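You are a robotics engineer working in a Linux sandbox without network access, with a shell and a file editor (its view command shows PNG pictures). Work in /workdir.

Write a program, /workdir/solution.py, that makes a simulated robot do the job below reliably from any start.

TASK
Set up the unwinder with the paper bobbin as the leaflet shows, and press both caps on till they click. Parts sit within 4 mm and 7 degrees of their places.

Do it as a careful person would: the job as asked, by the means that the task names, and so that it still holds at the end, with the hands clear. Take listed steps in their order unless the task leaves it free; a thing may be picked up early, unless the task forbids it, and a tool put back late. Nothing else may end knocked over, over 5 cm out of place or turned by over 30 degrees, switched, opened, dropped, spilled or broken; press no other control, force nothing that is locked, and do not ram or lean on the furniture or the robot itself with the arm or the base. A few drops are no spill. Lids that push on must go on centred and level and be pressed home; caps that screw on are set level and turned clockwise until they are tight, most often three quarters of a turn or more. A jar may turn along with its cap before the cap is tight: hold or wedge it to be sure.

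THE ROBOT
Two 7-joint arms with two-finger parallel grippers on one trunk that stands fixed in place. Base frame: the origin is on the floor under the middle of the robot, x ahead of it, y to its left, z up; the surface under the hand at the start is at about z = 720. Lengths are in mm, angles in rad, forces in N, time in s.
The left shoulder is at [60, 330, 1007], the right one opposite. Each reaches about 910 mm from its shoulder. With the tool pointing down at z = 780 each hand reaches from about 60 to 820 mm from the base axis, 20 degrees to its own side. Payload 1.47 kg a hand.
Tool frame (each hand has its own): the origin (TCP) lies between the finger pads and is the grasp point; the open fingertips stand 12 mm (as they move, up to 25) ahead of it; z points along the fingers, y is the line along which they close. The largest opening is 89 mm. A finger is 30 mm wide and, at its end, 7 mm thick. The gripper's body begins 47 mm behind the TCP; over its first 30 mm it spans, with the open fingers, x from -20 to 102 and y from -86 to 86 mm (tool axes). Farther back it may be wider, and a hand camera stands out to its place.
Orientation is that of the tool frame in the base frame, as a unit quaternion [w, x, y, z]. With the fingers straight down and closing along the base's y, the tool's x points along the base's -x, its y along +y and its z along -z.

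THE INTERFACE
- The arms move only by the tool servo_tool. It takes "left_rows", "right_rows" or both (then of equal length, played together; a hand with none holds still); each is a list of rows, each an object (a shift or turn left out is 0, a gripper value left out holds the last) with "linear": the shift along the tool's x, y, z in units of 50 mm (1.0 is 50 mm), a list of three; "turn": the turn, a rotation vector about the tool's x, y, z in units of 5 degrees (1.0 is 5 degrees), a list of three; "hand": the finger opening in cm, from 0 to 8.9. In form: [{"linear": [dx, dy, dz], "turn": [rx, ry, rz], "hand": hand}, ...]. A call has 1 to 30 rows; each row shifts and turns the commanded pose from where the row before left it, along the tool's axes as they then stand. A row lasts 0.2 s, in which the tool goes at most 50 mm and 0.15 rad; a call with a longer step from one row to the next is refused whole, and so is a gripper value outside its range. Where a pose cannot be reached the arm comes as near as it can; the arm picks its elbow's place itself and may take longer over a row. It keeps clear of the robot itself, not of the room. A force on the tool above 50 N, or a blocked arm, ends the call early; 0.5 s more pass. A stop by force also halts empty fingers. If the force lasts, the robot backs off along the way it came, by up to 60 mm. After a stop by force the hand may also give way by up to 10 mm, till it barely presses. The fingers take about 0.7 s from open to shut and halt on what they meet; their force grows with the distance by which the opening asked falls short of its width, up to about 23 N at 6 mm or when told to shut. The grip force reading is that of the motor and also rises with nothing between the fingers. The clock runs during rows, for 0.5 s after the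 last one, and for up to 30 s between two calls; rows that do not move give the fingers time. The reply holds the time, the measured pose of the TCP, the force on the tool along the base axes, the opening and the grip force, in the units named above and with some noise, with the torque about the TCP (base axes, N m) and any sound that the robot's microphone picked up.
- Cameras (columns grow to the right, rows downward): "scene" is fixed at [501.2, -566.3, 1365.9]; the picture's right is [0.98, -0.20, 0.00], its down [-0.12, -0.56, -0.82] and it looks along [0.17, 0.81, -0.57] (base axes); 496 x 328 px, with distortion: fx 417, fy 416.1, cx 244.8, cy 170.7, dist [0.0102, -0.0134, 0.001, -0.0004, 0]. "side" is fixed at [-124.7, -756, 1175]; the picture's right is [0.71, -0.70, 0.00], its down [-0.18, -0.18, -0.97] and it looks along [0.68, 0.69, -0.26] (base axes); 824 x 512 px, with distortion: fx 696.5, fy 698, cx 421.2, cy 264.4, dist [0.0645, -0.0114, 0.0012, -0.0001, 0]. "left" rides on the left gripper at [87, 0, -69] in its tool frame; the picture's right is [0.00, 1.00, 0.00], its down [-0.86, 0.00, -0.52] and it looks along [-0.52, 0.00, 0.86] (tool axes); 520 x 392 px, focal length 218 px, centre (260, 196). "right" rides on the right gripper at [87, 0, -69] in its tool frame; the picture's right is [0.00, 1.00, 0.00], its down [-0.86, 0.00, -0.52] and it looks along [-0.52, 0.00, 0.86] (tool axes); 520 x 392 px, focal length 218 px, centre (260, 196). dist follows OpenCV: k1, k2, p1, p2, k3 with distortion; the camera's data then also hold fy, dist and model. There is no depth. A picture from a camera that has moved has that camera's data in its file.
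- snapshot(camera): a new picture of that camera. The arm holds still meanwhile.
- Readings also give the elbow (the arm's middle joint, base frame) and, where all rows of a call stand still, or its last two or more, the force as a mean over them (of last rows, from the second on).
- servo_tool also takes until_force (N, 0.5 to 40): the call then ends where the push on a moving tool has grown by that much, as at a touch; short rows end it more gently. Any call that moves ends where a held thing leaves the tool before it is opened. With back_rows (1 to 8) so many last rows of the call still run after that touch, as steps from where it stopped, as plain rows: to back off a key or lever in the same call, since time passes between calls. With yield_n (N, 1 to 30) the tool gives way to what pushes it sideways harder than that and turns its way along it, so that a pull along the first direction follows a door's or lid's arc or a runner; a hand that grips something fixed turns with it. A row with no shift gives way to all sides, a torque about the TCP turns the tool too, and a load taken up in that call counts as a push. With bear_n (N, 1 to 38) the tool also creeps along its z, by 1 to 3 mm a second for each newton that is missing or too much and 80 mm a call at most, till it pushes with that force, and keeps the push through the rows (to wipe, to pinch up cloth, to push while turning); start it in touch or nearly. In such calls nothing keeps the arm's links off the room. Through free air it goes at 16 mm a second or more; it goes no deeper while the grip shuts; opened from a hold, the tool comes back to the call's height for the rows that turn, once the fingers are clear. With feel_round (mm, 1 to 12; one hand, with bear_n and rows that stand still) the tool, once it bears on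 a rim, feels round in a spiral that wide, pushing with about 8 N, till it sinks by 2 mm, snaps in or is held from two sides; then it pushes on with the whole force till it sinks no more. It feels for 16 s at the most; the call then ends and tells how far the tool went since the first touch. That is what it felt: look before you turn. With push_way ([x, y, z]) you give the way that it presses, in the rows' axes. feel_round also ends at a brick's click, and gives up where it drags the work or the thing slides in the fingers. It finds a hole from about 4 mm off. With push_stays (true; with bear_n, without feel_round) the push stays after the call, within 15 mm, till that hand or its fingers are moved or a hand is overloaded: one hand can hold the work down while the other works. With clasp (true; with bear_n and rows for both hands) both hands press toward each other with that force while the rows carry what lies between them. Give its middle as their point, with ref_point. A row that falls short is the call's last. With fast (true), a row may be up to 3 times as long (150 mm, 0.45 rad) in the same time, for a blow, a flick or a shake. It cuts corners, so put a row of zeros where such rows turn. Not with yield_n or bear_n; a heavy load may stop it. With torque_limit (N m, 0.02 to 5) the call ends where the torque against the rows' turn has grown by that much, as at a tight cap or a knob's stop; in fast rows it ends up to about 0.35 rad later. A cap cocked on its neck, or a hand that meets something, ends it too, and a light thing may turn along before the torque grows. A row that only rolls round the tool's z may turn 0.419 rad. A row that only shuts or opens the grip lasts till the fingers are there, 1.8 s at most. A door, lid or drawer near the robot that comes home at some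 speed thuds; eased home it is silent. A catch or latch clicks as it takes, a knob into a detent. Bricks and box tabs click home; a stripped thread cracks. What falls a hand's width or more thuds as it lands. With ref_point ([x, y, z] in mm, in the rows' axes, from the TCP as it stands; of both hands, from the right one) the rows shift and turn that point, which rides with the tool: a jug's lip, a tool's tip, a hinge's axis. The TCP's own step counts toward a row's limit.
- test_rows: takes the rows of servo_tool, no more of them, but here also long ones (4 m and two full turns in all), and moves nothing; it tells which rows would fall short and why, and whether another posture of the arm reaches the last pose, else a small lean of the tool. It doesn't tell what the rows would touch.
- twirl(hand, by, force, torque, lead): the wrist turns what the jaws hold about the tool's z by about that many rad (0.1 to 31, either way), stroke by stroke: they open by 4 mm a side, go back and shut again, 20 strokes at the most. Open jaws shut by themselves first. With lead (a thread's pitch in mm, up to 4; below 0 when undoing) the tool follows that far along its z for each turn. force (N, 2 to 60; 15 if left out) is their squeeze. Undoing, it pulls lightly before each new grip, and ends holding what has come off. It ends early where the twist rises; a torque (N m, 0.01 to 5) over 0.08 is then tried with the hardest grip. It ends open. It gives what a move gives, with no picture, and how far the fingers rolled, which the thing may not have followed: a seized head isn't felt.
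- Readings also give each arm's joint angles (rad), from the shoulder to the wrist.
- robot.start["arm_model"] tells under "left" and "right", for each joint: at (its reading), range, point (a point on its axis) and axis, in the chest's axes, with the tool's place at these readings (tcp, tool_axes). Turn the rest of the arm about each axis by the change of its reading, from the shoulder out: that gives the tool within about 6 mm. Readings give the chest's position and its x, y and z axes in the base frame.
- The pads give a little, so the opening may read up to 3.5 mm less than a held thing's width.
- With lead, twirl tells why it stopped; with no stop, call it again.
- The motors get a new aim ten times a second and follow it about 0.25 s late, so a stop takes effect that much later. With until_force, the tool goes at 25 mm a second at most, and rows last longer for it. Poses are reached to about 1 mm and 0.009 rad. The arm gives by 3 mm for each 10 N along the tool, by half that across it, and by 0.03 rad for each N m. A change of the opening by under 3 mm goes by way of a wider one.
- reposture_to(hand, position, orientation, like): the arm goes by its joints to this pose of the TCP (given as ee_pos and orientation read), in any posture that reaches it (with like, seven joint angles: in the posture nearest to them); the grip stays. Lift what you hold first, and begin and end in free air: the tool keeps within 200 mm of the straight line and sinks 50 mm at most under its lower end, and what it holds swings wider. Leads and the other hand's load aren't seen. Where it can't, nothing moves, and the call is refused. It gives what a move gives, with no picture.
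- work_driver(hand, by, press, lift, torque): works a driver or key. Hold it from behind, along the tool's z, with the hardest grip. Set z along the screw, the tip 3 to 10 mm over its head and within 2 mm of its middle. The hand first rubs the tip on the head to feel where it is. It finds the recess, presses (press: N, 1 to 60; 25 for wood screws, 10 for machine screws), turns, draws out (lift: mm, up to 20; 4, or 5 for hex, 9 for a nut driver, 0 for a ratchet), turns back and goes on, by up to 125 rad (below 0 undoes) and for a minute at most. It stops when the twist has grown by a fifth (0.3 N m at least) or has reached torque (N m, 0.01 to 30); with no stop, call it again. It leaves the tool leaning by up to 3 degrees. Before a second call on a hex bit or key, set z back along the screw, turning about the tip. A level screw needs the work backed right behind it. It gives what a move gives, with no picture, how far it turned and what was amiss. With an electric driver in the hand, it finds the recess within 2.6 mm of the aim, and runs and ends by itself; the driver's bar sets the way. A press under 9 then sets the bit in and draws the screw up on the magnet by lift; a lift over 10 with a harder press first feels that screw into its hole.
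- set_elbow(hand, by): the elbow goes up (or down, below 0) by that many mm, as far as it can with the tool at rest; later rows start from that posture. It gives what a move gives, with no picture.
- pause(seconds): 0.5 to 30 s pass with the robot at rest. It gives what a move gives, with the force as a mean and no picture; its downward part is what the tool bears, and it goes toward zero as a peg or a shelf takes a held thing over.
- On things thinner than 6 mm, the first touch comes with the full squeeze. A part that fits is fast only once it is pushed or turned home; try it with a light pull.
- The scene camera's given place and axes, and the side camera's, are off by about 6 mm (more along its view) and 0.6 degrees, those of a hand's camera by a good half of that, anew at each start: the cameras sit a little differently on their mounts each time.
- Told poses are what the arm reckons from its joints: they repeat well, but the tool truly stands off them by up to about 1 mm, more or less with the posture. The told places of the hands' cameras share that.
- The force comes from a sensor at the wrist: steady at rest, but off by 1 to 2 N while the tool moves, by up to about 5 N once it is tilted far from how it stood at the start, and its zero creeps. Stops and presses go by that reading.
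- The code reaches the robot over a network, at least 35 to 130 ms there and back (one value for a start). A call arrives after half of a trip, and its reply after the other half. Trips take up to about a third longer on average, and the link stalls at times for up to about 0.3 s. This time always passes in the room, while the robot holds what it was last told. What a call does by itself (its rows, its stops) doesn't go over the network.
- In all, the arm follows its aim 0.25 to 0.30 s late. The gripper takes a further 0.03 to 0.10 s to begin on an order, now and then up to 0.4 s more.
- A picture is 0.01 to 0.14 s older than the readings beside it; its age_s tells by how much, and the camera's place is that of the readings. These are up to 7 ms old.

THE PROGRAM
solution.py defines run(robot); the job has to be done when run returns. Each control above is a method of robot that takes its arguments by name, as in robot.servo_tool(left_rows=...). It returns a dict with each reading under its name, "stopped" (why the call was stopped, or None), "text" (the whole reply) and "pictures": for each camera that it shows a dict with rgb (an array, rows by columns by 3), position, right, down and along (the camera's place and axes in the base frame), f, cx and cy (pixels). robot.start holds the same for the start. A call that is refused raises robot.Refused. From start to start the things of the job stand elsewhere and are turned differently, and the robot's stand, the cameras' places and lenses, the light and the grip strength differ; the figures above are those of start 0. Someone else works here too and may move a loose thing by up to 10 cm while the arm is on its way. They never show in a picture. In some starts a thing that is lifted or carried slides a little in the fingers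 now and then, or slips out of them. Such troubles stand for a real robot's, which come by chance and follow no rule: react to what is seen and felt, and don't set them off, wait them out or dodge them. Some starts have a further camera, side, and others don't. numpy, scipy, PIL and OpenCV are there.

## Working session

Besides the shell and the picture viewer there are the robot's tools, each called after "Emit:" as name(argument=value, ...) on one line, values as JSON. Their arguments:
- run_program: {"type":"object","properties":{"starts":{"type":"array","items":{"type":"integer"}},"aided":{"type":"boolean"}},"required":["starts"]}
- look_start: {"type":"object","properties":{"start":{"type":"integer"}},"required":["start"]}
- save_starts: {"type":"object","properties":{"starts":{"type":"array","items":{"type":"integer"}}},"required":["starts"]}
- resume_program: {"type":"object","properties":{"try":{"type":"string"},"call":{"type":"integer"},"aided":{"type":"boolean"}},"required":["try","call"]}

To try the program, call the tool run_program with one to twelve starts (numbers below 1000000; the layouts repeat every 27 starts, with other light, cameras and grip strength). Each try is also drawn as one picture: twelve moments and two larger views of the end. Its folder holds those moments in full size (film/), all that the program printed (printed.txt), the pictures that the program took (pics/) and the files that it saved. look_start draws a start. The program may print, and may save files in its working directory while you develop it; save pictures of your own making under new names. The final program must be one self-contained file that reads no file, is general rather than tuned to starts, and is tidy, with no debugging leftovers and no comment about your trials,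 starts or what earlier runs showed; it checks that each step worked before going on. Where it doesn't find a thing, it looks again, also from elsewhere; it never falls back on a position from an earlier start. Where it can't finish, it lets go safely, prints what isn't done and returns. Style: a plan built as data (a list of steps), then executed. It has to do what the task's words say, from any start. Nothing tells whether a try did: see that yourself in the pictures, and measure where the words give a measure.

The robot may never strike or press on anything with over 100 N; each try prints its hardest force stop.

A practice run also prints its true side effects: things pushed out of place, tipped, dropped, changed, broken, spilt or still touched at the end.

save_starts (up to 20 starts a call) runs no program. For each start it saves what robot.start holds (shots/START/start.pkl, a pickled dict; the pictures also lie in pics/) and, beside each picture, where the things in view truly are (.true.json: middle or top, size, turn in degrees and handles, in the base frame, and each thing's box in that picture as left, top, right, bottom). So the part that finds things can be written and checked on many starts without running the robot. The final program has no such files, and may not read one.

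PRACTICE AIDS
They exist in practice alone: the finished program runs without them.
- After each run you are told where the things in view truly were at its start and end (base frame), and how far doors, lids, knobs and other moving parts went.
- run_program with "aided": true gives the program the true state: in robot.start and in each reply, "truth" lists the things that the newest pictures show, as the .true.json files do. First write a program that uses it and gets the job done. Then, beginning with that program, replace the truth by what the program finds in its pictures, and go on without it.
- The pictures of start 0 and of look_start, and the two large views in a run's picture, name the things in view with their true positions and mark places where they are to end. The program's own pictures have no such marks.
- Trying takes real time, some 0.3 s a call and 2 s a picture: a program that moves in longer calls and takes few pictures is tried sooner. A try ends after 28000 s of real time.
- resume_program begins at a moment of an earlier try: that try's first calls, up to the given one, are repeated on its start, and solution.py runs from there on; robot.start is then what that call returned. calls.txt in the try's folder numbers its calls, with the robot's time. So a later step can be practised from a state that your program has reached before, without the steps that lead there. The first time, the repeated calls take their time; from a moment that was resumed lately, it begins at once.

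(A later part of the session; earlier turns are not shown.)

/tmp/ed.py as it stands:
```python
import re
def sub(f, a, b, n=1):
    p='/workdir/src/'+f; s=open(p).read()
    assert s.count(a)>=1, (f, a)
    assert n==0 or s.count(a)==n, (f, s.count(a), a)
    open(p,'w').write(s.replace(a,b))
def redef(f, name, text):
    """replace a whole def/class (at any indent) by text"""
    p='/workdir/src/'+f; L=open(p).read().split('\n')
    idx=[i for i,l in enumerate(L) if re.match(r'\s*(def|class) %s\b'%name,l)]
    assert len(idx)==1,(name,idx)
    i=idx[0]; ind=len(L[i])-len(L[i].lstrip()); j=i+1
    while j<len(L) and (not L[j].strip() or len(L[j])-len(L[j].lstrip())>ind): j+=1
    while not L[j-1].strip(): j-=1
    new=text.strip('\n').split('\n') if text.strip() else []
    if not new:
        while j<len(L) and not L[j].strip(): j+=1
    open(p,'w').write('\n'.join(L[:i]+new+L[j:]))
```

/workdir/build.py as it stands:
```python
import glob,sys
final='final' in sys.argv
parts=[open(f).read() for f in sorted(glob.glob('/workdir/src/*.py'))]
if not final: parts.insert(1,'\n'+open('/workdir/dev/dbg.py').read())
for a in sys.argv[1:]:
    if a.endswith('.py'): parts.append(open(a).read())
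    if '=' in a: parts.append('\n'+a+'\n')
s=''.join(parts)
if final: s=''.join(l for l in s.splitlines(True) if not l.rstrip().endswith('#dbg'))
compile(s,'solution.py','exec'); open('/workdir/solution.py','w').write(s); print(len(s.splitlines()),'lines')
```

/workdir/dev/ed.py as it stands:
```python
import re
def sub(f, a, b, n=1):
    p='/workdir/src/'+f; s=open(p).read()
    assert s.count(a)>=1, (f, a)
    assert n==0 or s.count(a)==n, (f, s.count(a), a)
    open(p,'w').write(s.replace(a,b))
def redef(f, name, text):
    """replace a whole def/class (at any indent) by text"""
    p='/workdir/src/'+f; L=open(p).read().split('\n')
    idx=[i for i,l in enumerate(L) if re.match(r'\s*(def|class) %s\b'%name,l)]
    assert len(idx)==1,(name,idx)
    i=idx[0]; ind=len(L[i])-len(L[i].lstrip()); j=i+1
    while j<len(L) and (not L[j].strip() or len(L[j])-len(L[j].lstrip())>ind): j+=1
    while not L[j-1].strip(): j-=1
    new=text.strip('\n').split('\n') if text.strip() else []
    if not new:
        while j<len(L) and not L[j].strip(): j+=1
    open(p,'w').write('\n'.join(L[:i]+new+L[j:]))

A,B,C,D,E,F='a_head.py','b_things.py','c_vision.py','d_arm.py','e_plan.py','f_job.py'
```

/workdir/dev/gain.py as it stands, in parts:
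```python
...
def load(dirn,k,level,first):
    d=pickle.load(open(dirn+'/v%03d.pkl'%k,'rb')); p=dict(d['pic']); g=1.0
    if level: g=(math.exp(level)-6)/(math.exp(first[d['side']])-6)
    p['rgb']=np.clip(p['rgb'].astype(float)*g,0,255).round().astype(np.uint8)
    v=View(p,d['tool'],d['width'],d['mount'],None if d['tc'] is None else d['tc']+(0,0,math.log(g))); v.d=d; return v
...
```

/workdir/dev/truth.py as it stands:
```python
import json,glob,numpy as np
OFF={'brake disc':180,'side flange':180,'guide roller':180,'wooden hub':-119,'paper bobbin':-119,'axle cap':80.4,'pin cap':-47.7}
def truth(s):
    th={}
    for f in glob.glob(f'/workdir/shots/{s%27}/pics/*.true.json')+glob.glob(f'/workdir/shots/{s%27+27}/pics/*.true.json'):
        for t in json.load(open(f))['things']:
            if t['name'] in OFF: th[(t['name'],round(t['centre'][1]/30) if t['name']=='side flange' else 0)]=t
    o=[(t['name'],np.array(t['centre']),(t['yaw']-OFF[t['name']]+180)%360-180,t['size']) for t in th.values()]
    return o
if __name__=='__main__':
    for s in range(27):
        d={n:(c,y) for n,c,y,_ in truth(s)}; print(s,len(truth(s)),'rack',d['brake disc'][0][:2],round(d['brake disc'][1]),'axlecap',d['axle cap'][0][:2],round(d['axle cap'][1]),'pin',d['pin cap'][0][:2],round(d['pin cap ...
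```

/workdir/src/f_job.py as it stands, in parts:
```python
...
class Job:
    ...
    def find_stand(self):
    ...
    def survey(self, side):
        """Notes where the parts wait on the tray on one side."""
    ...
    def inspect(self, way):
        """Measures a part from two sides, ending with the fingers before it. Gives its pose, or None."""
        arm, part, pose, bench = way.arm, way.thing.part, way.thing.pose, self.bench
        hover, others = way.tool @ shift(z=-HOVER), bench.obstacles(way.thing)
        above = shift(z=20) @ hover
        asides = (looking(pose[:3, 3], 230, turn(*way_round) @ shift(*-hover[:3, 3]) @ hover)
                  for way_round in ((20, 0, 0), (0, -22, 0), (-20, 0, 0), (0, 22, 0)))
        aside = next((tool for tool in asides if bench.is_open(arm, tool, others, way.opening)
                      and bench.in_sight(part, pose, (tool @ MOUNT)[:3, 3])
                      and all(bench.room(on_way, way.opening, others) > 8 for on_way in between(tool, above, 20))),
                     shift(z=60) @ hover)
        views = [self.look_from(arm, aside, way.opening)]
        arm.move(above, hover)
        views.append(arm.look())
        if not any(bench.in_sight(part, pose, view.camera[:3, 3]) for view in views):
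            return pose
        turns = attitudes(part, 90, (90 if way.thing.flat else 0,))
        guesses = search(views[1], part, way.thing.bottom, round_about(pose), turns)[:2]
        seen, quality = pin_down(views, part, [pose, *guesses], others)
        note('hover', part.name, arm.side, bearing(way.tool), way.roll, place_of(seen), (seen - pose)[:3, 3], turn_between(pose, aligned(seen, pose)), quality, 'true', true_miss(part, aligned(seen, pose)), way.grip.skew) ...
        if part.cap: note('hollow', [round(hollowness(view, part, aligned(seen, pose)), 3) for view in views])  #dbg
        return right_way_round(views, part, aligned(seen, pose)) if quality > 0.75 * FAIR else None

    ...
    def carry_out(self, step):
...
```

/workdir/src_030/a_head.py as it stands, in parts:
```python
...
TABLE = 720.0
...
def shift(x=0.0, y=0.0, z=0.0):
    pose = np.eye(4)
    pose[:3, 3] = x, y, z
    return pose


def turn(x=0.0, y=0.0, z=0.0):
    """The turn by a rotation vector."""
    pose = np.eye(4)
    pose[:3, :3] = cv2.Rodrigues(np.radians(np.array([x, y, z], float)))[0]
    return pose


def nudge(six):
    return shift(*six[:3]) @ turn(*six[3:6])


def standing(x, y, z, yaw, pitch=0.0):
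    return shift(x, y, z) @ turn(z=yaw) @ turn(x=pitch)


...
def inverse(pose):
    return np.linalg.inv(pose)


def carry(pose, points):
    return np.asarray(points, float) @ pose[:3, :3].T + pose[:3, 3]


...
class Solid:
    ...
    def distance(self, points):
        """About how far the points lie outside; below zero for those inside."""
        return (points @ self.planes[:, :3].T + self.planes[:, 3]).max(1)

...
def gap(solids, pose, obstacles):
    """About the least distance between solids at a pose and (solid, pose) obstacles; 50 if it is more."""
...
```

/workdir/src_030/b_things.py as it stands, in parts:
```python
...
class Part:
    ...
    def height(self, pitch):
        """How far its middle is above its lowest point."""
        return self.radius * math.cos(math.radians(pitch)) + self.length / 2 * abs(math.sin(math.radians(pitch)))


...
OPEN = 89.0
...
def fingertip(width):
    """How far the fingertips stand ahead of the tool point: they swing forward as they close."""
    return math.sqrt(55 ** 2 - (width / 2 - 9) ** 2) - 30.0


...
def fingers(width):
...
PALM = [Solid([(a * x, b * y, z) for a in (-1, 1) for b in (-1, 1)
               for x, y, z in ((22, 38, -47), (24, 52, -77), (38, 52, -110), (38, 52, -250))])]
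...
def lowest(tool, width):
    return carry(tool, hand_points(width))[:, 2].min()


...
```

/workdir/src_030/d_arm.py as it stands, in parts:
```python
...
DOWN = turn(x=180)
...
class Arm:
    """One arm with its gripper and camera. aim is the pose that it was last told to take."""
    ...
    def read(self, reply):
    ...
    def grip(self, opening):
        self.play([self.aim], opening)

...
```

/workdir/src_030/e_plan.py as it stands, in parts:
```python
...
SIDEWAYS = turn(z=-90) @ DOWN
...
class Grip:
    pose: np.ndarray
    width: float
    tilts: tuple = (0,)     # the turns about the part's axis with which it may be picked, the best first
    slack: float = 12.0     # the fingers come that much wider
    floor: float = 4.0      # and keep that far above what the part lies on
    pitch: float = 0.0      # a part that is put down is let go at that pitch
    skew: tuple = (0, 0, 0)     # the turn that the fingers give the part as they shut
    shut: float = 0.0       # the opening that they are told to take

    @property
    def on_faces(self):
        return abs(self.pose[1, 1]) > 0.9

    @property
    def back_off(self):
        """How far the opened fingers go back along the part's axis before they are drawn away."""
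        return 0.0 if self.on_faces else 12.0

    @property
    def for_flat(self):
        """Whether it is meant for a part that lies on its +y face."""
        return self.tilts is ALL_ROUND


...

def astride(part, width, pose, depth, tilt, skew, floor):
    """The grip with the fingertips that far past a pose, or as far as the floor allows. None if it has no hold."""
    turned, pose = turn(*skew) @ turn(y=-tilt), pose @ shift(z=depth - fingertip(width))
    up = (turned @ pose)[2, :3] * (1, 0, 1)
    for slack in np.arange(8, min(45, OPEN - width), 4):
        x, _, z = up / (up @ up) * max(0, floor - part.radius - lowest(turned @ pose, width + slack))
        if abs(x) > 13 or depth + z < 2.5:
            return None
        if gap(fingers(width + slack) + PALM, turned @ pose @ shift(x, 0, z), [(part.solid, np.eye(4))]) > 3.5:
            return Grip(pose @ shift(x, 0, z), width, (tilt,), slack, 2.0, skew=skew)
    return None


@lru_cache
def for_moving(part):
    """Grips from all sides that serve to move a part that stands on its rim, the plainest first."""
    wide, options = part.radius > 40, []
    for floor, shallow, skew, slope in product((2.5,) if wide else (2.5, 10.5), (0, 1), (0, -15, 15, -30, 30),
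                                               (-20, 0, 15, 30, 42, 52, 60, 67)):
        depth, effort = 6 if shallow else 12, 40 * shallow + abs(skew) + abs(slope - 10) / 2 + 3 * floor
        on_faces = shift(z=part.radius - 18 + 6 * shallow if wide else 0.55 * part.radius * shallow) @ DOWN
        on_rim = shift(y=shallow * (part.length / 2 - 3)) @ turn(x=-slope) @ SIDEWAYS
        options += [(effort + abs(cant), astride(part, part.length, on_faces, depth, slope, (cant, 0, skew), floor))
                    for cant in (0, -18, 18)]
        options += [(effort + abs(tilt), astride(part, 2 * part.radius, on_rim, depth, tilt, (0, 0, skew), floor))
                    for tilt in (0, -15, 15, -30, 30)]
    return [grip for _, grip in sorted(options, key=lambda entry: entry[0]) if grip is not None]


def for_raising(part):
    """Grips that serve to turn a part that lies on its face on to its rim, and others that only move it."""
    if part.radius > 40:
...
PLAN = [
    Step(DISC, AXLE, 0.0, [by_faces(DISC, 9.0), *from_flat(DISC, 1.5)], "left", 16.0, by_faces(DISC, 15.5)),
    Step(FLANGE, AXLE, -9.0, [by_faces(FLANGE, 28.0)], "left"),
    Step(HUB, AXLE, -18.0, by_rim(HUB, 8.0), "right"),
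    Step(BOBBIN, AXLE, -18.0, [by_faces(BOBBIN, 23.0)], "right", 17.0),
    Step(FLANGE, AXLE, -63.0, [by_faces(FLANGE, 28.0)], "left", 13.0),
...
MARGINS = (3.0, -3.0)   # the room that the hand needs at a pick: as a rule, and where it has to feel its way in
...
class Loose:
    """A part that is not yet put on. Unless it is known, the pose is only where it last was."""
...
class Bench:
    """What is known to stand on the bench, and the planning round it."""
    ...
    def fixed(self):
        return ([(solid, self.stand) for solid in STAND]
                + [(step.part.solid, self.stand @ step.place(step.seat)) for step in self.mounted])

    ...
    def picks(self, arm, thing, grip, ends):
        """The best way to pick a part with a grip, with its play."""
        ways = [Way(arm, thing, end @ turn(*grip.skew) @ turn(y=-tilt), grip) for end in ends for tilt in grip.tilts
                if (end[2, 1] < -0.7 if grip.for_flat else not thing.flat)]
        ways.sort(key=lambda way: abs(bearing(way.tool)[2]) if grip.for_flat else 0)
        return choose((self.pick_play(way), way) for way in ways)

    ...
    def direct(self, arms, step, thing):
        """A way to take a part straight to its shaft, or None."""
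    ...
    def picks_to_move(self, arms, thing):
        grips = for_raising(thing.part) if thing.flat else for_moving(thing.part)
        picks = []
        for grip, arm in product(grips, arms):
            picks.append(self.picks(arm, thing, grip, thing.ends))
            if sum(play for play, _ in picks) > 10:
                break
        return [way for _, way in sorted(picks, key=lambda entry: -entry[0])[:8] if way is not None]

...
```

View /workdir/m1.png

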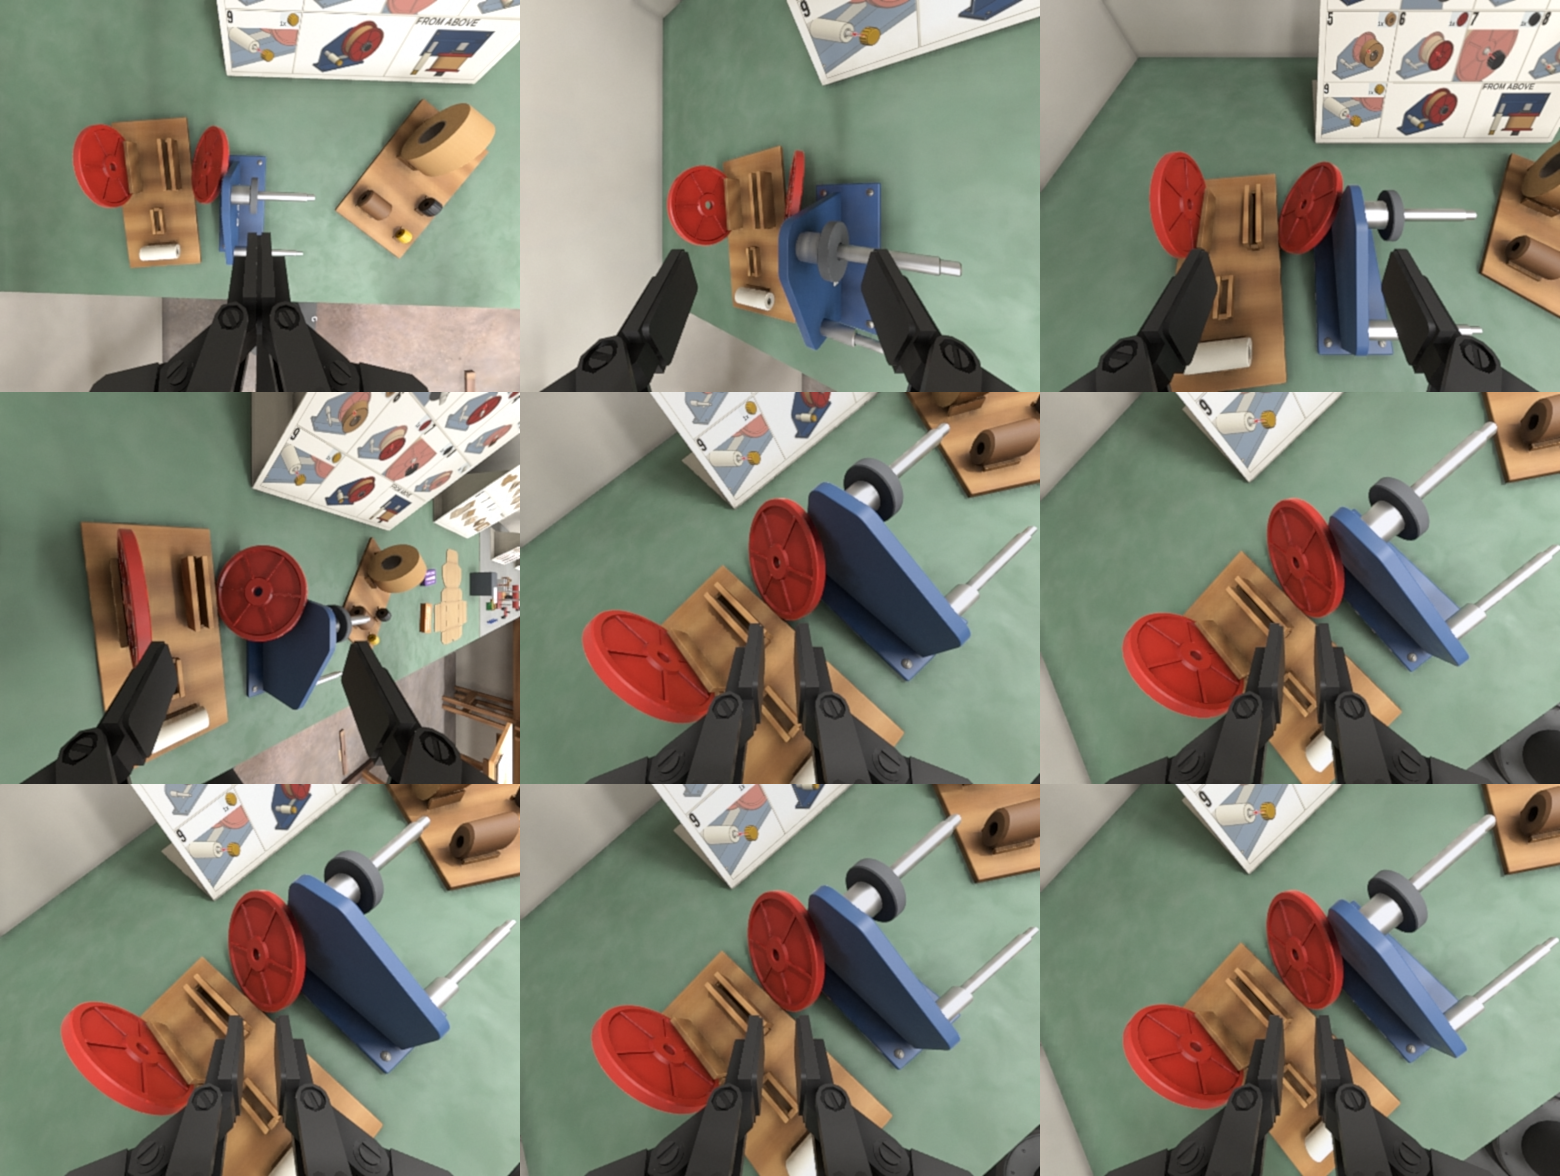

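```bash
cd /workdir && python3 build.py
```

```text
1888 lines
```

Emit:
run_program(starts=[251,258], aided=true)

```text
start 251: the program ran to its end; ended at 524 s after 289 calls; force stops 0; side effects: none; picture: runs/032_start251/film.png
truly, at the start (base frame, mm): brake disc middle [645.0, 271.0, 752.0], turned -174.0 degrees; side flange middle [736.0, 315.0, 787.0], turned -174.0 degrees; wooden hub middle [688.0, -101.0, 746.0], turned -153.0 degrees; paper bobbin middle [792.0, -179.0, 777.0], turned -153.0 degrees; side flange middle [743.0, 245.0, 787.0], turned -174.0 degrees; guide roller middle [591.0, 265.0, 740.0], turned -174.0 degrees; axle cap middle [687.0, -199.0, 742.0], turned 47.0 degrees; pin cap middle [634.0, -161.0, 738.0], turned -82.0 degrees; flange rack middle [690.0, 275.0, 739.0], turned -84.0 degrees; brown mailer left front ear middle [566.0, -697.0, 721.0], turned to -0.0 degrees (shut 90.0, open 0.0)
truly, at the end (base frame, mm): brake disc middle [705.0, 101.0, 824.0], turned 0.0 degrees; side flange middle [705.0, 38.0, 825.0], turned 180.0 degrees; wooden hub middle [705.0, 65.0, 825.0], turned 0.0 degrees; paper bobbin middle [705.0, 66.0, 823.0], turned 0.0 degrees; side flange middle [705.0, 92.0, 825.0], turned 0.0 degrees; guide roller middle [613.0, 65.0, 782.0], turned 0.0 degrees; axle cap middle [705.0, 22.0, 825.0], turned 0.0 degrees; pin cap middle [613.0, 25.0, 782.0], turned 0.0 degrees
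truly, parts that move: brown mailer left front ear turns from 90 (shut) to 0 (open) degrees: -0 at the start, -0 to -0 on the way, -0 at the end; brown mailer left inner wall turns from 90 (shut) to 0 (open) degrees: 0 at the start, 0 to 0 on the way, 0 at the end
axle cap: it is not between the fingers

start 258: the program ran to its end; ended at 533 s after 303 calls; force stops 0; side effects: none; picture: runs/032_start258/film.png
truly, at the start (base frame, mm): brake disc middle [622.0, 373.0, 752.0], turned 180.0 degrees; side flange middle [717.0, 408.0, 787.0], turned 180.0 degrees; wooden hub middle [590.0, -213.0, 746.0], turned -97.0 degrees; paper bobbin middle [713.0, -170.0, 777.0], turned -97.0 degrees; side flange middle [717.0, 338.0, 787.0], turned 180.0 degrees; guide roller middle [567.0, 374.0, 740.0], turned 180.0 degrees; axle cap middle [671.0, -269.0, 742.0], turned 103.0 degrees; pin cap middle [610.0, -291.0, 738.0], turned -26.0 degrees; brown mailer left front ear middle [566.0, -697.0, 721.0], turned to -0.0 degrees (shut 90.0, open 0.0)
truly, at the end (base frame, mm): brake disc middle [705.0, 101.0, 824.0], turned 0.0 degrees; side flange middle [705.0, 38.0, 825.0], turned -180.0 degrees; wooden hub middle [705.0, 65.0, 825.0], turned 0.0 degrees; paper bobbin middle [705.0, 66.0, 823.0], turned -180.0 degrees; side flange middle [705.0, 92.0, 825.0], turned 0.0 degrees; guide roller middle [613.0, 65.0, 782.0], turned 0.0 degrees; axle cap middle [705.0, 22.0, 825.0], turned 0.0 degrees; pin cap middle [613.0, 25.0, 782.0], turned 0.0 degrees; flange rack middle [667.0, 373.0, 739.0], turned -90.0 degrees; bobbin cradle middle [673.0, -218.0, 730.0], turned -68.0 degrees
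truly, parts that move: brown mailer left front ear turns from 90 (shut) to 0 (open) degrees: -0 at the start, -0 to -0 on the way, -0 at the end; brown mailer left inner wall turns from 90 (shut) to 0 (open) degrees: 0 at the start, 0 to 0 on the way, 0 at the end; brown mailer left wall top turns from 90 (shut) to 0 (open) degrees: 0 at the start, 0 to 0 on the way, 0 at the end; brown mailer left outer wall turns from 90 (shut) to 0 (open) degrees: -0 at the start, -0 to -0 on the way, -0 at the end; brown mailer left back ear turns from 90 (shut) to 0 (open) degrees: 0 at the start, 0 to 0 on the way, 0 at the end
```

```bash
cd /workdir && ls dev; grep -l "mounted" dev/*.py; sed -n '100,135p' runs/031_start251/calls.txt | awk '{printf "%s:%s:%s ", $1,$2,substr($4,1,4)}'
```

```text
base0.py
cams.py
col.py
cols.py
cover.py
crop.py
dbg.py
drop.py
drops.py
ed.py
elbow.py
final_030.txt
fitstand.py
gain.py
gap.py
hubs.py
kin.py
lean.py
lg
lib.py
lint.py
mos.py
mount.py
pm.py
reach.py
replay.py
scan.py
show.py
sizes.py
slips.py
st.py
stand.pkl
stands.json
sv.py
sw.py
t1.py
t10.py
t129.py
t2.py
t3.py
t4.py
t5.py
t6.py
t7.py
t9.py
tc.py
top.py
tri.py
truth.py
v0.py
why.py
wts.py
x1.py
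x2.py
x3.py
x4.py
dev/cover.py
dev/dbg.py
dev/t10.py
dev/t2.py
dev/t6.py
dev/t9.py
dev/why.py
dev/x1.py
100:179.8:serv 101:181.1:serv 102:182.3:serv 103:184.2:serv 104:186.1:serv 105:186.2:snap 106:190.2:serv 107:191.4:serv 108:193.3:serv 109:193.4:snap 110:195.6:repo 111:196.8:serv 112:197.0:snap 113:199.6:serv 114:201.2:repo 115:202.4:serv 116:202.6:snap 117:205.6:serv 118:207.0:repo 119:208.2:serv 120:208.4:snap 121:215.8:repo 122:217.2:serv 123:217.4:snap 124:218.8:serv 125:221.1:repo 126:223.4:serv 127:223.5:snap 128:225.0:serv 129:227.7:repo 130:229.4:serv 131:229.5:snap 132:231.2:serv 133:233.4:repo 134:234.8:serv 135:235.0:snap 
```

```bash
cd /workdir && cat dev/x1.py; echo ----; cat dev/why.py; echo ----; cat dev/cover.py | head -70
```

```text
def run(robot):
    arm = Arm(robot, 'left') if 'arm_model' in robot.start else None
    start = arm.pose
    held = inverse(by_faces(FLANGE, 28).pose)
    b = Bench(shift(705.3, 255.9, 720), 735); b.mounted = PLAN[:1]
    goal = b.stand @ PLAN[1].place(AXLE.tip - BEFORE_TIP - 25) @ turn(y=-25) @ inverse(held)
    corners = b.route(arm, FLANGE, held, arm.aim, goal)
    try:
        arm.move(*corners, shift(z=15) @ goal, step=25)
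    except Trouble as e: print(e)
    print(arm.pose[:3, 3], arm.width, arm.force)
----
# why.py step x y pitch yaw sy : what blocks the picks
exec(open('/workdir/dev/lib.py').read())
import types,collections,os
d=pickle.load(open('/workdir/shots/0/start.pkl','rb'))
def log_reply(*a): pass
R=types.SimpleNamespace(start=d); arms=[Arm(R,h) for h in('left','right')]
def why(k,x,y,pitch,yaw,sy):
    part=PLAN[k].part; b=Bench(shift(705,sy,720),sy+480); b.mounted=PLAN[:k]
    th=Loose(part,standing(705+x,sy+y,TABLE+part.height(pitch),yaw,pitch)); b.loose=[th]; obs=b.obstacles(th)
    C=collections.Counter(); near=[]
    for grip in (for_raising(part) if th.flat else for_moving(part)):
      for arm in arms:
        for end in th.ends:
          for tilt in grip.tilts:
            if not (end[2,1]<-0.7 if grip.for_flat else not th.flat): continue
            w=Way(arm,th,end@turn(*grip.skew)@turn(y=-tilt),grip); t=w.tool
            if not handy(t): C['handy']+=1; continue
            if not arm.linkage.spans(t): C['span']+=1; continue
            if lowest(t,w.opening)<=min(TRAY,th.bottom)+grip.floor: C['low']+=1; continue
            r=[min(50,b.room(p,w.opening,obs)) for p in (t,t@shift(z=-35),t@shift(z=-70),shift(z=40)@t@shift(z=-70),shift(z=80)@t@shift(z=-70))]
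            pl=arm.linkage.play(t,t@shift(z=-70)) if min(r)>-15 else -1
            parts=[gap([s],t,obs) for s in BODY]+[gap(fingers(w.opening),t,obs)]
            near.append((min(r),arm.side[0],bearing(t).round(),np.round(r),np.round(parts),round(pl,2)))
            C['room' if min(r)<3 else 'play' if pl==0 else 'lift' if b.pick_play(w)==0 else 'ok']+=1
    print(part.name,(x,y,pitch,yaw,sy),dict(C))
    for n in sorted(near,key=lambda n:-n[0])[:int(os.environ.get("N",3))]: print('    ',*n[1:])
for a in sys.argv[1:]: why(*map(int,a.split(',')))
----
exec(open('/workdir/dev/lib.py').read())
import types
d=pickle.load(open('/workdir/shots/0/start.pkl','rb'))
def log_reply(*a): pass
R=types.SimpleNamespace(start=d); arms=[Arm(R,h) for h in('left','right')]
v0=view('020_start211',68)
def cams(b,S):
    out=[]
    for x,y,slant,tilt,dist in S:
        arm=arms[0] if y>-50 and slant<30 else arms[1]
        pose=arm.overhead(looking(carry(b.stand,(x,y,0)),dist,turn(x=slant)@facing(tilt)),0)
        print((x,y,slant,tilt,dist),arm.side,pose[:3,3].round(),round(arm.linkage.play(pose),2),b.is_open(arm,pose,b.obstacles()))
        out.append(pose@MOUNT)
    return out
def cover(k,sy,S):
    part=PLAN[k].part; b=Bench(shift(705,sy,720),sy+480); b.mounted=PLAN[:k]; arms[0].linkage.wall=b.wall
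    C=cams(b,S)
    for x in range(180,-211,-15):
        row=''
        for y in range(470,-560,-10):
            pose=standing(705+x,sy+y,TABLE+part.radius,0)
            if gap([part.solid],pose,b.fixed())<0: row+='#'; continue
            n=0
            for c in C:
                px=v0.project(carry(inverse(c),pose[:3,3]))
                if v0.inside(px) and v0.free[int(px[1]),int(px[0])]>0 and np.linalg.norm(c[:3,3]-pose[:3,3])<480:
                    pts=carry(pose,part.filling)
                    n+=np.any([s.hides(carry(inverse(p),c[:3,3]),carry(inverse(p),pts),0) for s,p in b.obstacles()],axis=0).mean()<0.15
            row+='.' if n==0 else str(n)
        print('%4d'%x,row)
if __name__=='__main__':
    S=[(-80,y,s,28,360) for y,s in SEARCHES]+eval(sys.argv[3] if len(sys.argv)>3 else '[]')
    cover(int(sys.argv[1]),float(sys.argv[2]),S)
```

```bash
cd /workdir && cat > dev/res.py <<'EOF'

MOUNTED, UNTIL, BUSY = 1, 8, 0
def run(robot):
    job = Job(robot)
    job.busy = job.arms[BUSY]
    try:
        job.find_stand()
        job.bench.mounted = PLAN[:MOUNTED]
        for side in ('right', 'left'): job.survey(side)
        for step in PLAN[:MOUNTED]:
            job.bench.loose.remove(next(t for t in job.bench.loose if t.part is step.part and not t.known))
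        for step in PLAN[MOUNTED:UNTIL]: job.carry_out(step)
    except (Trouble, GiveUp) as trouble:
        print('Stopped', trouble)
EOF
python3 build.py dev/res.py "UNTIL=2"
```

```text
1904 lines
```

Emit:
resume_program(try="031_start251", call=108, aided=true)

```text
start 251: the program ran to its end; ended at 690 s after 285 calls; force stops 0; side effects: none; picture: runs/033_start251/film.png
truly, at the start (base frame, mm): brake disc middle [645.0, 271.0, 752.0], turned -174.0 degrees; side flange middle [736.0, 315.0, 787.0], turned -174.0 degrees; wooden hub middle [688.0, -101.0, 746.0], turned -153.0 degrees; paper bobbin middle [792.0, -179.0, 777.0], turned -153.0 degrees; side flange middle [743.0, 245.0, 787.0], turned -174.0 degrees; guide roller middle [591.0, 265.0, 740.0], turned -174.0 degrees; axle cap middle [687.0, -199.0, 742.0], turned 47.0 degrees; pin cap middle [634.0, -161.0, 738.0], turned -82.0 degrees; flange rack middle [690.0, 275.0, 739.0], turned -84.0 degrees; brown mailer left front ear middle [566.0, -697.0, 721.0], turned to -0.0 degrees (shut 90.0, open 0.0)
truly, at the end (base frame, mm): brake disc middle [705.0, 101.0, 824.0], turned 179.0 degrees; side flange middle [705.0, 92.0, 825.0], turned 0.0 degrees; wooden hub middle [688.0, -101.0, 746.0], turned -153.0 degrees; paper bobbin middle [792.0, -179.0, 777.0], turned -153.0 degrees; side flange middle [745.0, 176.0, 770.0], turned 80.0 degrees; guide roller middle [591.0, 265.0, 740.0], turned -40.0 degrees; axle cap middle [687.0, -199.0, 742.0], turned 47.0 degrees; pin cap middle [634.0, -161.0, 738.0], turned -82.0 degrees; flange rack middle [690.0, 275.0, 739.0], turned -84.0 degrees; bobbin cradle middle [730.0, -172.0, 730.0], turned -125.0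 degrees; leaflet middle [994.0, -54.0, 853.0], turned -90.0 degrees
truly, parts that move: brown mailer left front ear turns from 90 (shut) to 0 (open) degrees: -0 at the start, -0 to -0 on the way, -0 at the end
side flange: it is not between the fingers
side flange: it is not between the fingers
side flange: it is not between the fingers
side flange: it is not between the fingers
side flange: it is not between the fingers
```

```bash
cd /workdir && W=230 dev/lg 033 | head -70
```

```text
 207.2 stand left [705.1 105.6 720.6  -0. ] [ 0.5 -5.2  0.5] 0.88
 224.1 stand right [705.2 106.3 720.2  -0. ] [ 3.1 -0.9 -7.7] 0.88
 231.3   cand wooden hub (([691.6, -95.2, 745.8, -34.6]), 0.55) (([ 655.9, -187.9,  745.8,   55.8]), 0.27)
 231.3   cand paper bobbin (([ 792. , -178.2,  777.9,  -34.3]), 0.71) (([ 653. , -173.1,  777.9,  -34.5]), 0.16)
 231.3   cand axle cap (([ 687.5, -198.2,  742.8,  -34.5]), 0.83) (([ 895.6, -188.2,  742.8,   -2.1]), 0.18)
 231.3   cand pin cap (([ 634.6, -160.5,  738.3,  -33.5]), 0.71) (([ 911.8, -154.5,  738.3,   23.2]), 0.09)
 240.1   cand brake disc (([903.7, 159.6, 751.7,  47.7]), 0.14) (([617.8, 171.5, 751.7,  14.4]), 0.07)
 240.1   cand side flange (([736.4, 314.9, 787.7,   5.8]), 0.59) (([707.7, 184. , 787.7, -46.3]), 0.18)
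 240.1   cand guide roller (([590.2, 264.6, 739.9,   5.8]), 0.51) (([901.7, 122.3, 739.9,   0.6]), 0.2)
 251.9 examine side flange 2 [737.7 319.6 779.9  11.7  -0. ] 0.06 true [-2.6 -4.1  8.1] 90 
 259.0   cand side flange (([740.1, 168.4, 770. ,  89.5,  57.5]), 0.79) (([762. , 139.5, 728.4,  49.7,  84.4]), 0.18) (([737.5, 320.6, 783.9,  11.4,  -0. ]), 0.09)
 266.9   cand side flange (([ 742.5,  289.1,  781.9, -134.5,   25.3]), 0.15) (([706.9, 321.6, 783.9, -17.4,   0. ]), 0.05) (([ 793.1,  312.4,  780.1, -163.8,   25.1]), 0.0)
 275.2   cand side flange (([739.1, 169.1, 770.5,  72.9,  53.8]), 0.8) (([772. , 110.5, 728. ,  83.5,  88.8]), 0.23) (([738.7, 314.1, 783.9,   5. ,   0. ]), 0.0)
 286.7   cand side flange (([742.9, 184. , 783.9, -35.5,   0. ]), 0.2) (([724.8, 314.4, 783.9,  28.4,   0. ]), 0.12)
 310.5 examine side flange 4 [744.1 175.4 770.3  -9.2  35.1] 0.65 true [ 0.8  0.4 -0.7] 125 
 323.4 spots -30 8 3
 330.6 hover side flange left [-27.7 -47.8 -46.3] 0.0 [744.4 175.9 770.2  -9.2  35.1] [ 0.4  0.5 -0. ] [ 0. -0. -0.] 0.63 true [ 0.5  0.  -0.3] (-18, 0, -30)
 338.8 gripped 0.0 9 [-0.   0.3 -0.2]
 338.8 TROUBLE it is not between the fingers
 353.4 refused
 365.3 examine side flange 4 [743.9 175.5 770.3  -9.4  35. ] 0.66 true [ 0.9  0.4 -0.8] 125 
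 377.2 spots -30 9 3
 383.9 hover side flange left [-16.7 -37.4 -44.4] 0.0 [744.3 175.6 770.5  -9.1  35. ] [0.4 0.1 0.2] [0.1 0.  0.2] 0.66 true [ 0.5  0.2 -0.8] (-18, 0, -30)
 392.1 gripped 0.0 9 [-0.3 -0.2 -0.4]
 392.1 TROUBLE it is not between the fingers
 416.5 examine side flange 4 [744.  175.5 770.2  -9.3  35.3] 0.64 true [ 1.   0.4 -0.5] 125 
 427.9 spots -30 8 3
 435.1 hover side flange left [-27.7 -47.7 -46.6] 0.0 [744.3 175.6 770.3  -9.4  35.2] [0.3 0.1 0. ] [-0.1  0.  -0. ] 0.6 true [ 0.7  0.2 -0.4] (-18, 0, -30)
 443.4 gripped 0.0 9 [ 0.3  0.  -0.2]
 443.4 TROUBLE it is not between the fingers
 467.9 examine side flange 4 [744.  175.5 770.   -9.3  35.1] 0.66 true [ 0.9  0.5 -0.4] 125 
 478.7 spots -30 8 3
 485.5 hover side flange left [-22.5 -43.  -45.4] 0.0 [744.5 175.8 770.5  -9.3  34.9] [0.5 0.2 0.5] [-0.1 -0.   0. ] 0.61 true [ 0.4 -0.  -0.6] (-18, 0, -30)
 493.8 gripped 0.0 9 [ 0.2 -0.7 -0. ]
 493.8 TROUBLE it is not between the fingers
 518.4 examine side flange 4 [744.  175.4 770.   -9.2  34.9] 0.65 true [ 1.   0.6 -0.3] 125 
 529.6 spots -30 9 3
 536.4 hover side flange left [-16.7 -37.5 -44.2] 0.0 [744.4 175.7 770.5  -9.2  35.2] [0.4 0.3 0.5] [0.3 0.  0.1] 0.66 true [ 0.6  0.  -0.6] (-18, 0, -30)
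 544.6 gripped 0.0 9 [-0.3  0.1 -0.1]
 544.6 TROUBLE it is not between the fingers
 568.9 examine side flange 4 [744.  175.5 770.1  -9.5  35.1] 0.64 true [ 0.8  0.5 -0.6] 125 
 580.7 spots 240 40 8
 586.3 hover side flange left [  1.5 -14.9   5.8] 0.0 [736.3 314.9 787.7   6.    0. ] [-0.1  0.   0. ] [0.  0.  0.1] 0.68 true [-0.3  0.1  0.3] (0, 0, 0)
 594.5 gripped 8.8 9 [-0.1 -0.3 -0.7]
 598.2 route 0.51 52.87
 601.1 in hand [-0.3  0.1 -0.1] [-0.4  0.  -0. ] 0.83 true [-0.2  0.  -0.2]
 606.3 down [-0.2  0.1  0.4] [0.6 0.3 0. ]
 634.8 examine side flange 4 [694.2 405.3 780.    0.   -0. ] 0.9 true [-0.2  0.7  0. ] 90 
 648.4 hover side flange left [  0. -25.   0.] 25 [694.3 405.5 780.   -0.    0. ] [ 0.1  0.2 -0. ] [ 0.  -0.  -0.1] 0.86 true [-0.3  0.5  0. ] (0, 0, 0)
 657.0 gripped 8.8 9 [ 0.6 -0.4 -0.4]
 660.8 in hand [ 0.1 -0.  -0.1] [-0.4  0.   0.4] 0.85 true [-0.4  0.5 -0.8]
 660.8 route 104.32 103.13
 670.8 in hand [ 0.1  0.1 -0.2] [-0.4  0.   0.3] 0.85 true [ 0.1  0.5 -0.1]
 675.4 enter -84.8 [0. 0. 0.] 5 7.94 [ 0.3 -0.1 -0.9]
 679.3 enter -74.2 [0. 0. 0.] 5 8.64 [ 0.1 -0.1 -0.5]
 685.4 slide side flange 6 -0.65 [ 0.2 -0.9 -0.7]
 690.1 seated side flange [-0.1 -1.  -0.3] [-0.2 -0.  -0.5] 0.83
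```

```bash
cd /workdir && cat dev/lib.py; nproc; cat > dev/leaners.py <<'EOF'
# leaners.py k n : plausible leaning poses of step k's part round the stand; is there a pick that truly straddles it?
exec(open('/workdir/dev/lib.py').read())
import types,random,time,os
from multiprocessing import Pool
d=pickle.load(open('/workdir/shots/0/start.pkl','rb'))
def log_reply(*a): pass
R=types.SimpleNamespace(start=d); arms=[Arm(R,h) for h in('left','right')]
def sample(k,seed):
    rng=random.Random(seed); part=PLAN[k].part; sy=rng.choice([55.7,105.7,155.7,205.7,255.7])
    b=Bench(shift(705,sy,720),sy+480); b.mounted=PLAN[:k]; fixed=b.fixed()
    while True:
        pitch=rng.choice([rng.uniform(8,45),rng.uniform(8,75)]); yaw=rng.choice([0,180,0,180,rng.uniform(0,360)])+rng.gauss(0,20)
        x,y=rng.uniform(-130,110),rng.uniform(-150,120)
        pose=standing(705+x,sy+y,TABLE+part.height(pitch),yaw,pitch)
        if not -0.5<gap([part.solid],pose,fixed)<1.5: continue
        foot=carry(pose,part.solid.points); foot=foot[foot[:,2].argmin()]
        def tipped(a): return shift(*foot)@turn(*pose[:3,0]*a)@shift(*-foot)@pose
        if gap([part.solid],tipped(4),fixed)<gap([part.solid],pose,fixed)-2 and gap([part.solid],tipped(-4),fixed)>1.5: return b,pose,(round(x),round(y),round(yaw),round(pitch),sy)
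def straddles(way):
    pad=np.array([(x,y,z) for x in(-12,0,12) for y in np.arange(-way.opening/2,way.opening/2,1) for z in fingertip(way.grip.width)-np.array([2,8,14])])
    return (way.thing.part.solid.distance(carry(inverse(way.thing.pose)@way.tool,pad))<0).sum()>=3
def one(a):
    k,seed=a; b,pose,desc=sample(k,seed); th=Loose(PLAN[k].part,pose); b.loose=[th]; arms[0].linkage.wall=b.wall; t=time.time()
    for b.margin in MARGINS:
        w=b.direct(arms,PLAN[k],th)
        if w: return desc,'direct',b.margin,time.time()-t
        ps=b.picks_to_move(arms,th)
        if ps: return desc,('move' if straddles(ps[0]) else 'BOGUS1' if any(map(straddles,ps)) else 'BOGUS'),b.margin,time.time()-t
    return desc,'NONE',0,time.time()-t
if __name__=='__main__':
    import collections
    for k in map(int,sys.argv[1].split(',')):
        for_moving(PLAN[k].part)
        with Pool() as p: res=p.map(one,[(k,s) for s in range(int(sys.argv[2]))],1)
        print(k,len(for_moving(PLAN[k].part)),dict(collections.Counter((r[1],r[2]) for r in res)),'max t %.1f'%max(r[3] for r in res))
        if os.environ.get('V'):
            for r in res:
                if r[1] in('NONE','BOGUS'): print('   ',r[0],r[1])
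EOF
python3 build.py && time OMP_NUM_THREADS=1 V=1 python3 dev/leaners.py 1,4,3 40
```

```text
import glob,pickle,time,sys
sys.path.insert(0,'/workdir/dev')
exec(''.join(open(f).read() for f in sorted(glob.glob('/workdir/src/*.py'))))
def note(*a): pass
from truth import truth
from PIL import Image
np.set_printoptions(precision=2,suppress=True,linewidth=170)
def pose_of(st,h):
    T=shift(*st[h+'_ee_pos']); T[:3,:3]=Rotation.from_quat(st[h+'_orientation'],scalar_first=True).as_matrix(); return T
def oldview(f,mount=MOUNT):
    d=pickle.load(open(f,'rb')); h,p=list(d['pictures'].items())[0]
    v=View(p,pose_of(d['state'],h),d['state'][h+'_gripper_width'],mount); v.rgb=p['rgb']; return v
def overlay(v,items,sc=3,im=None):
    if im is None: im=cv2.resize(v.rgb,None,fx=sc,fy=sc,interpolation=cv2.INTER_CUBIC)
    for solid,pose in items:
        seen=inverse(v.camera)@pose
        for p in v.project(carry(seen,outline_points(v,solid,seen,3)[0])):
            cv2.circle(im,tuple(np.clip(((p+.5)*sc-.5)*16,-1e5,1e5).astype(int)),14,(255,0,255),-1,cv2.LINE_AA,4)
    return im
PARTS={p.name:p for p in (DISC,FLANGE,HUB,BOBBIN,AXLE_CAP,ROLLER,PIN_CAP)}

def view(run,n):
    d=pickle.load(open(sorted(glob.glob(f'/workdir/runs/{run}*'))[0]+'/v%03d.pkl'%n,'rb'))
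    v=View(d['pic'],d['tool'],d['width'],d['mount'],d['tc']); v.rgb=d['pic']['rgb']; v.d=d; return v
2
1888 lines
1 114 {('BOGUS', 3.0): 10, ('direct', 3.0): 19, ('move', 3.0): 6, ('NONE', 0): 2, ('move', -3.0): 2, ('BOGUS1', 3.0): 1} max t 3.1
    (105, 32, 213, 72, 205.7) BOGUS
    (-57, 66, 23, 18, 255.7) BOGUS
    (28, 66, 21, 19, 255.7) BOGUS
    (8, 82, 30, 40, 155.7) NONE
    (26, 72, -12, 33, 255.7) BOGUS
    (19, 61, -3, 23, 55.7) BOGUS
    (-75, 67, 16, 30, 105.7) BOGUS
    (-122, 79, -3, 48, 255.7) BOGUS
    (33, 65, 8, 25, 255.7) BOGUS
    (-22, 77, 3, 41, 155.7) BOGUS
    (-26, -28, 175, 53, 205.7) NONE
    (-47, -78, 226, 47, 105.7) BOGUS
4 114 {('BOGUS', 3.0): 17, ('direct', 3.0): 14, ('move', 3.0): 5, ('NONE', 0): 4} max t 1.4
    (105, 32, 213, 72, 205.7) BOGUS
    (-7, -99, 152, 10, 105.7) BOGUS
    (-57, 66, 23, 18, 255.7) BOGUS
    (28, 66, 21, 19, 255.7) BOGUS
    (8, 82, 30, 40, 155.7) NONE
    (-122, 76, 14, 46, 105.7) BOGUS
    (26, 72, -12, 33, 255.7) BOGUS
    (11, -107, 153, 9, 155.7) BOGUS
    (62, 55, -16, 28, 105.7) NONE
    (59, 57, 2, 22, 105.7) BOGUS
    (-27, -111, 132, 28, 105.7) BOGUS
    (73, -87, 188, 26, 105.7) BOGUS
    (-32, -116, 186, 57, 155.7) BOGUS
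    (-28, 88, -15, 62, 205.7) BOGUS
    (-122, 79, -3, 48, 255.7) BOGUS
    (78, 57, -10, 37, 55.7) BOGUS
    (33, 65, 8, 25, 255.7) BOGUS
    (47, 78, 17, 40, 255.7) NONE
    (-22, 77, 3, 41, 155.7) BOGUS
    (0, 82, 40, 35, 205.7) NONE
    (55, -94, 189, 29, 105.7) BOGUS
3 198 {('direct', 3.0): 7, ('move', -3.0): 2, ('move', 3.0): 27, ('NONE', 0): 4} max t 3.2
    (67, -66, 181, 40, 105.7) NONE
    (94, 20, -40, 35, 105.7) NONE
    (39, 86, 34, 36, 55.7) NONE
    (58, -61, 178, 25, 105.7) NONE
real	1m1.832s
user	1m52.388s
sys	0m1.779s
```

```bash
cd /workdir && python3 - <<'EOF'
exec(open('/workdir/dev/ed.py').read())
sub(E,"    skew: tuple = (0, 0, 0)     # the turn that the fingers give the part as they shut\n","    skew: tuple = (0,) * 6  # the nudge that the fingers give the part as they shut\n")
redef(E,'astride','''
def astride(part, width, pose, depth, tilt, skew, floor):
    """The grip with the fingertips that far past a pose, or as far as the floor allows. None if it has no hold.

    skew is the turn, about that pose, that the fingers give the part as they shut.
    """
    pivot = carry(turn(y=-tilt), pose[:3, 3])
    skew = (*pivot - carry(turn(*skew), pivot), *skew)
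    turned, pose = nudge(skew) @ turn(y=-tilt), pose @ shift(z=depth - fingertip(width))
    up = (turned @ pose)[2, :3] * (1, 0, 1)
    for slack in np.arange(8, min(45, OPEN - width), 4):
        x, _, z = up / (up @ up) * max(0, floor - part.radius - lowest(turned @ pose, width + slack))
        if abs(x) > 13 or depth + z < 2.5:
            return None
        if gap(fingers(width + slack) + PALM, turned @ pose @ shift(x, 0, z), [(part.solid, np.eye(4))]) > 3.5:
            return Grip(pose @ shift(x, 0, z), width, (tilt,), slack, 2.0, skew=skew)
    return None
''')
redef(E,'for_moving','''
def for_moving(part):
    """Grips from all sides that serve to move a part that stands or leans on its rim, the plainest first."""
    wide, options = part.radius > 40, []
    for floor, shallow, skew, slope in product((2.5,) if wide else (2.5, 10.5), (0, 1), (0, -15, 15, -30, 30),
                                               (-20, 0, 15, 30, 42, 52, 60, 67)):
        depth, effort = 6 if shallow else 12, 40 * shallow + abs(skew) + abs(slope - 10) / 2 + 3 * floor
        height = part.radius - 18 + 6 * shallow if wide else 0.55 * part.radius * shallow
        for cant, side in product((0, -18, 18), (0, -40, 40, -75, 75) if wide else (0,)):
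            on_faces = shift(*carry(turn(y=side), (0, 0, height))) @ DOWN
            options.append((effort + abs(cant) + abs(side) / 5,
                            astride(part, part.length, on_faces, depth, slope, (cant, 0, skew), floor)))
        on_rim = shift(y=shallow * (part.length / 2 - 3)) @ turn(x=-slope) @ SIDEWAYS
        options += [(effort + abs(tilt), astride(part, 2 * part.radius, on_rim, depth, tilt, (0, 0, skew), floor))
                    for tilt in (0, -15, 15, -30, 30)]
    return [grip for _, grip in sorted(options, key=lambda entry: entry[0]) if grip is not None]
''')
sub(E,"end @ turn(*grip.skew) @ turn(y=-tilt), grip) for end in ends for tilt in grip.tilts\n                if (end[2, 1] < -0.7 if grip.for_flat else not thing.flat)]",
      "end @ nudge(grip.skew) @ turn(y=-tilt), grip) for end in ends for tilt in grip.tilts\n                if (end[2, 1] < -0.7 if grip.for_flat else abs(end[2, 1]) < 0.95)]")
sub(E,"""        grips = for_raising(thing.part) if thing.flat else for_moving(thing.part)
        picks = []
        for grip, arm in product(grips, arms):
""","""        picks = []
        for grip, arm in product(for_moving(thing.part) + for_raising(thing.part), arms):
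""")
EOF
sed -i 's/for_moving(PLAN\[k\].part)$/t0=time.time(); for_moving(PLAN[k].part); print("grips in %.1f s"%(time.time()-t0))/' dev/leaners.py
sed -i "s/if ps: return desc,('move' if straddles(ps\[0\])/if ps: return desc,('move%s'%('' if not np.any(ps[0].grip.skew) else '-skew') if straddles(ps[0])/" dev/leaners.py
time OMP_NUM_THREADS=1 V=1 python3 dev/leaners.py 1,4,3 40
```

```text
grips in 4.3 s
1 1076 {('move-skew', 3.0): 9, ('direct', 3.0): 20, ('move', 3.0): 10, ('move-skew', -3.0): 1} max t 13.3
grips in 0.0 s
4 1076 {('move-skew', 3.0): 18, ('direct', 3.0): 16, ('move', 3.0): 5, ('NONE', 0): 1} max t 11.9
    (8, 82, 30, 40, 155.7) NONE
grips in 5.1 s
3 1076 {('direct', 3.0): 9, ('NONE', 0): 2, ('move-skew', 3.0): 10, ('move', 3.0): 15, ('move-skew', -3.0): 4} max t 14.1
    (-3, 85, 9, 43, 105.7) NONE
    (39, 86, 34, 36, 55.7) NONE
real	3m52.101s
user	6m33.848s
sys	0m4.097s
```

```bash
cd /workdir && sed -i "s/way.grip.skew)  #dbg/np.array(way.grip.skew[3:]), way.grip.pose[:3, 3], way.grip.tilts[0])  #dbg/" src/f_job.py && python3 build.py dev/res.py "UNTIL=2"
```

```text
1910 lines
```

Emit:
resume_program(try="031_start251", call=108, aided=true)

```text
start 251: the program ran to its end; ended at 417 s after 122 calls; force stops 0; side effects: none; picture: runs/034_start251/film.png
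truly, at the start (base frame, mm): brake disc middle [645.0, 271.0, 752.0], turned -174.0 degrees; side flange middle [736.0, 315.0, 787.0], turned -174.0 degrees; wooden hub middle [688.0, -101.0, 746.0], turned -153.0 degrees; paper bobbin middle [792.0, -179.0, 777.0], turned -153.0 degrees; side flange middle [743.0, 245.0, 787.0], turned -174.0 degrees; guide roller middle [591.0, 265.0, 740.0], turned -174.0 degrees; axle cap middle [687.0, -199.0, 742.0], turned 47.0 degrees; pin cap middle [634.0, -161.0, 738.0], turned -82.0 degrees; flange rack middle [690.0, 275.0, 739.0], turned -84.0 degrees; brown mailer left front ear middle [566.0, -697.0, 721.0], turned to -0.0 degrees (shut 90.0, open 0.0)
truly, at the end (base frame, mm): brake disc middle [705.0, 101.0, 824.0], turned 179.0 degrees; side flange middle [736.0, 315.0, 788.0], turned -174.0 degrees; wooden hub middle [688.0, -101.0, 746.0], turned -153.0 degrees; paper bobbin middle [792.0, -179.0, 777.0], turned -153.0 degrees; side flange middle [705.0, 92.0, 825.0], turned 179.0 degrees; guide roller middle [591.0, 265.0, 740.0], turned -174.0 degrees; axle cap middle [687.0, -199.0, 742.0], turned 47.0 degrees; pin cap middle [634.0, -161.0, 738.0], turned -82.0 degrees; flange rack middle [690.0, 275.0, 739.0], turned -84.0 degrees; bobbin cradle middle [730.0, -172.0, 730.0], turned -125.0 degrees; leaflet middle [994.0, -54.0, 853.0], turned -90.0 degrees
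truly, parts that move: brown mailer left front ear turns from 90 (shut) to 0 (open) degrees: -0 at the start, -0 to -0 on the way, -0 at the end
```

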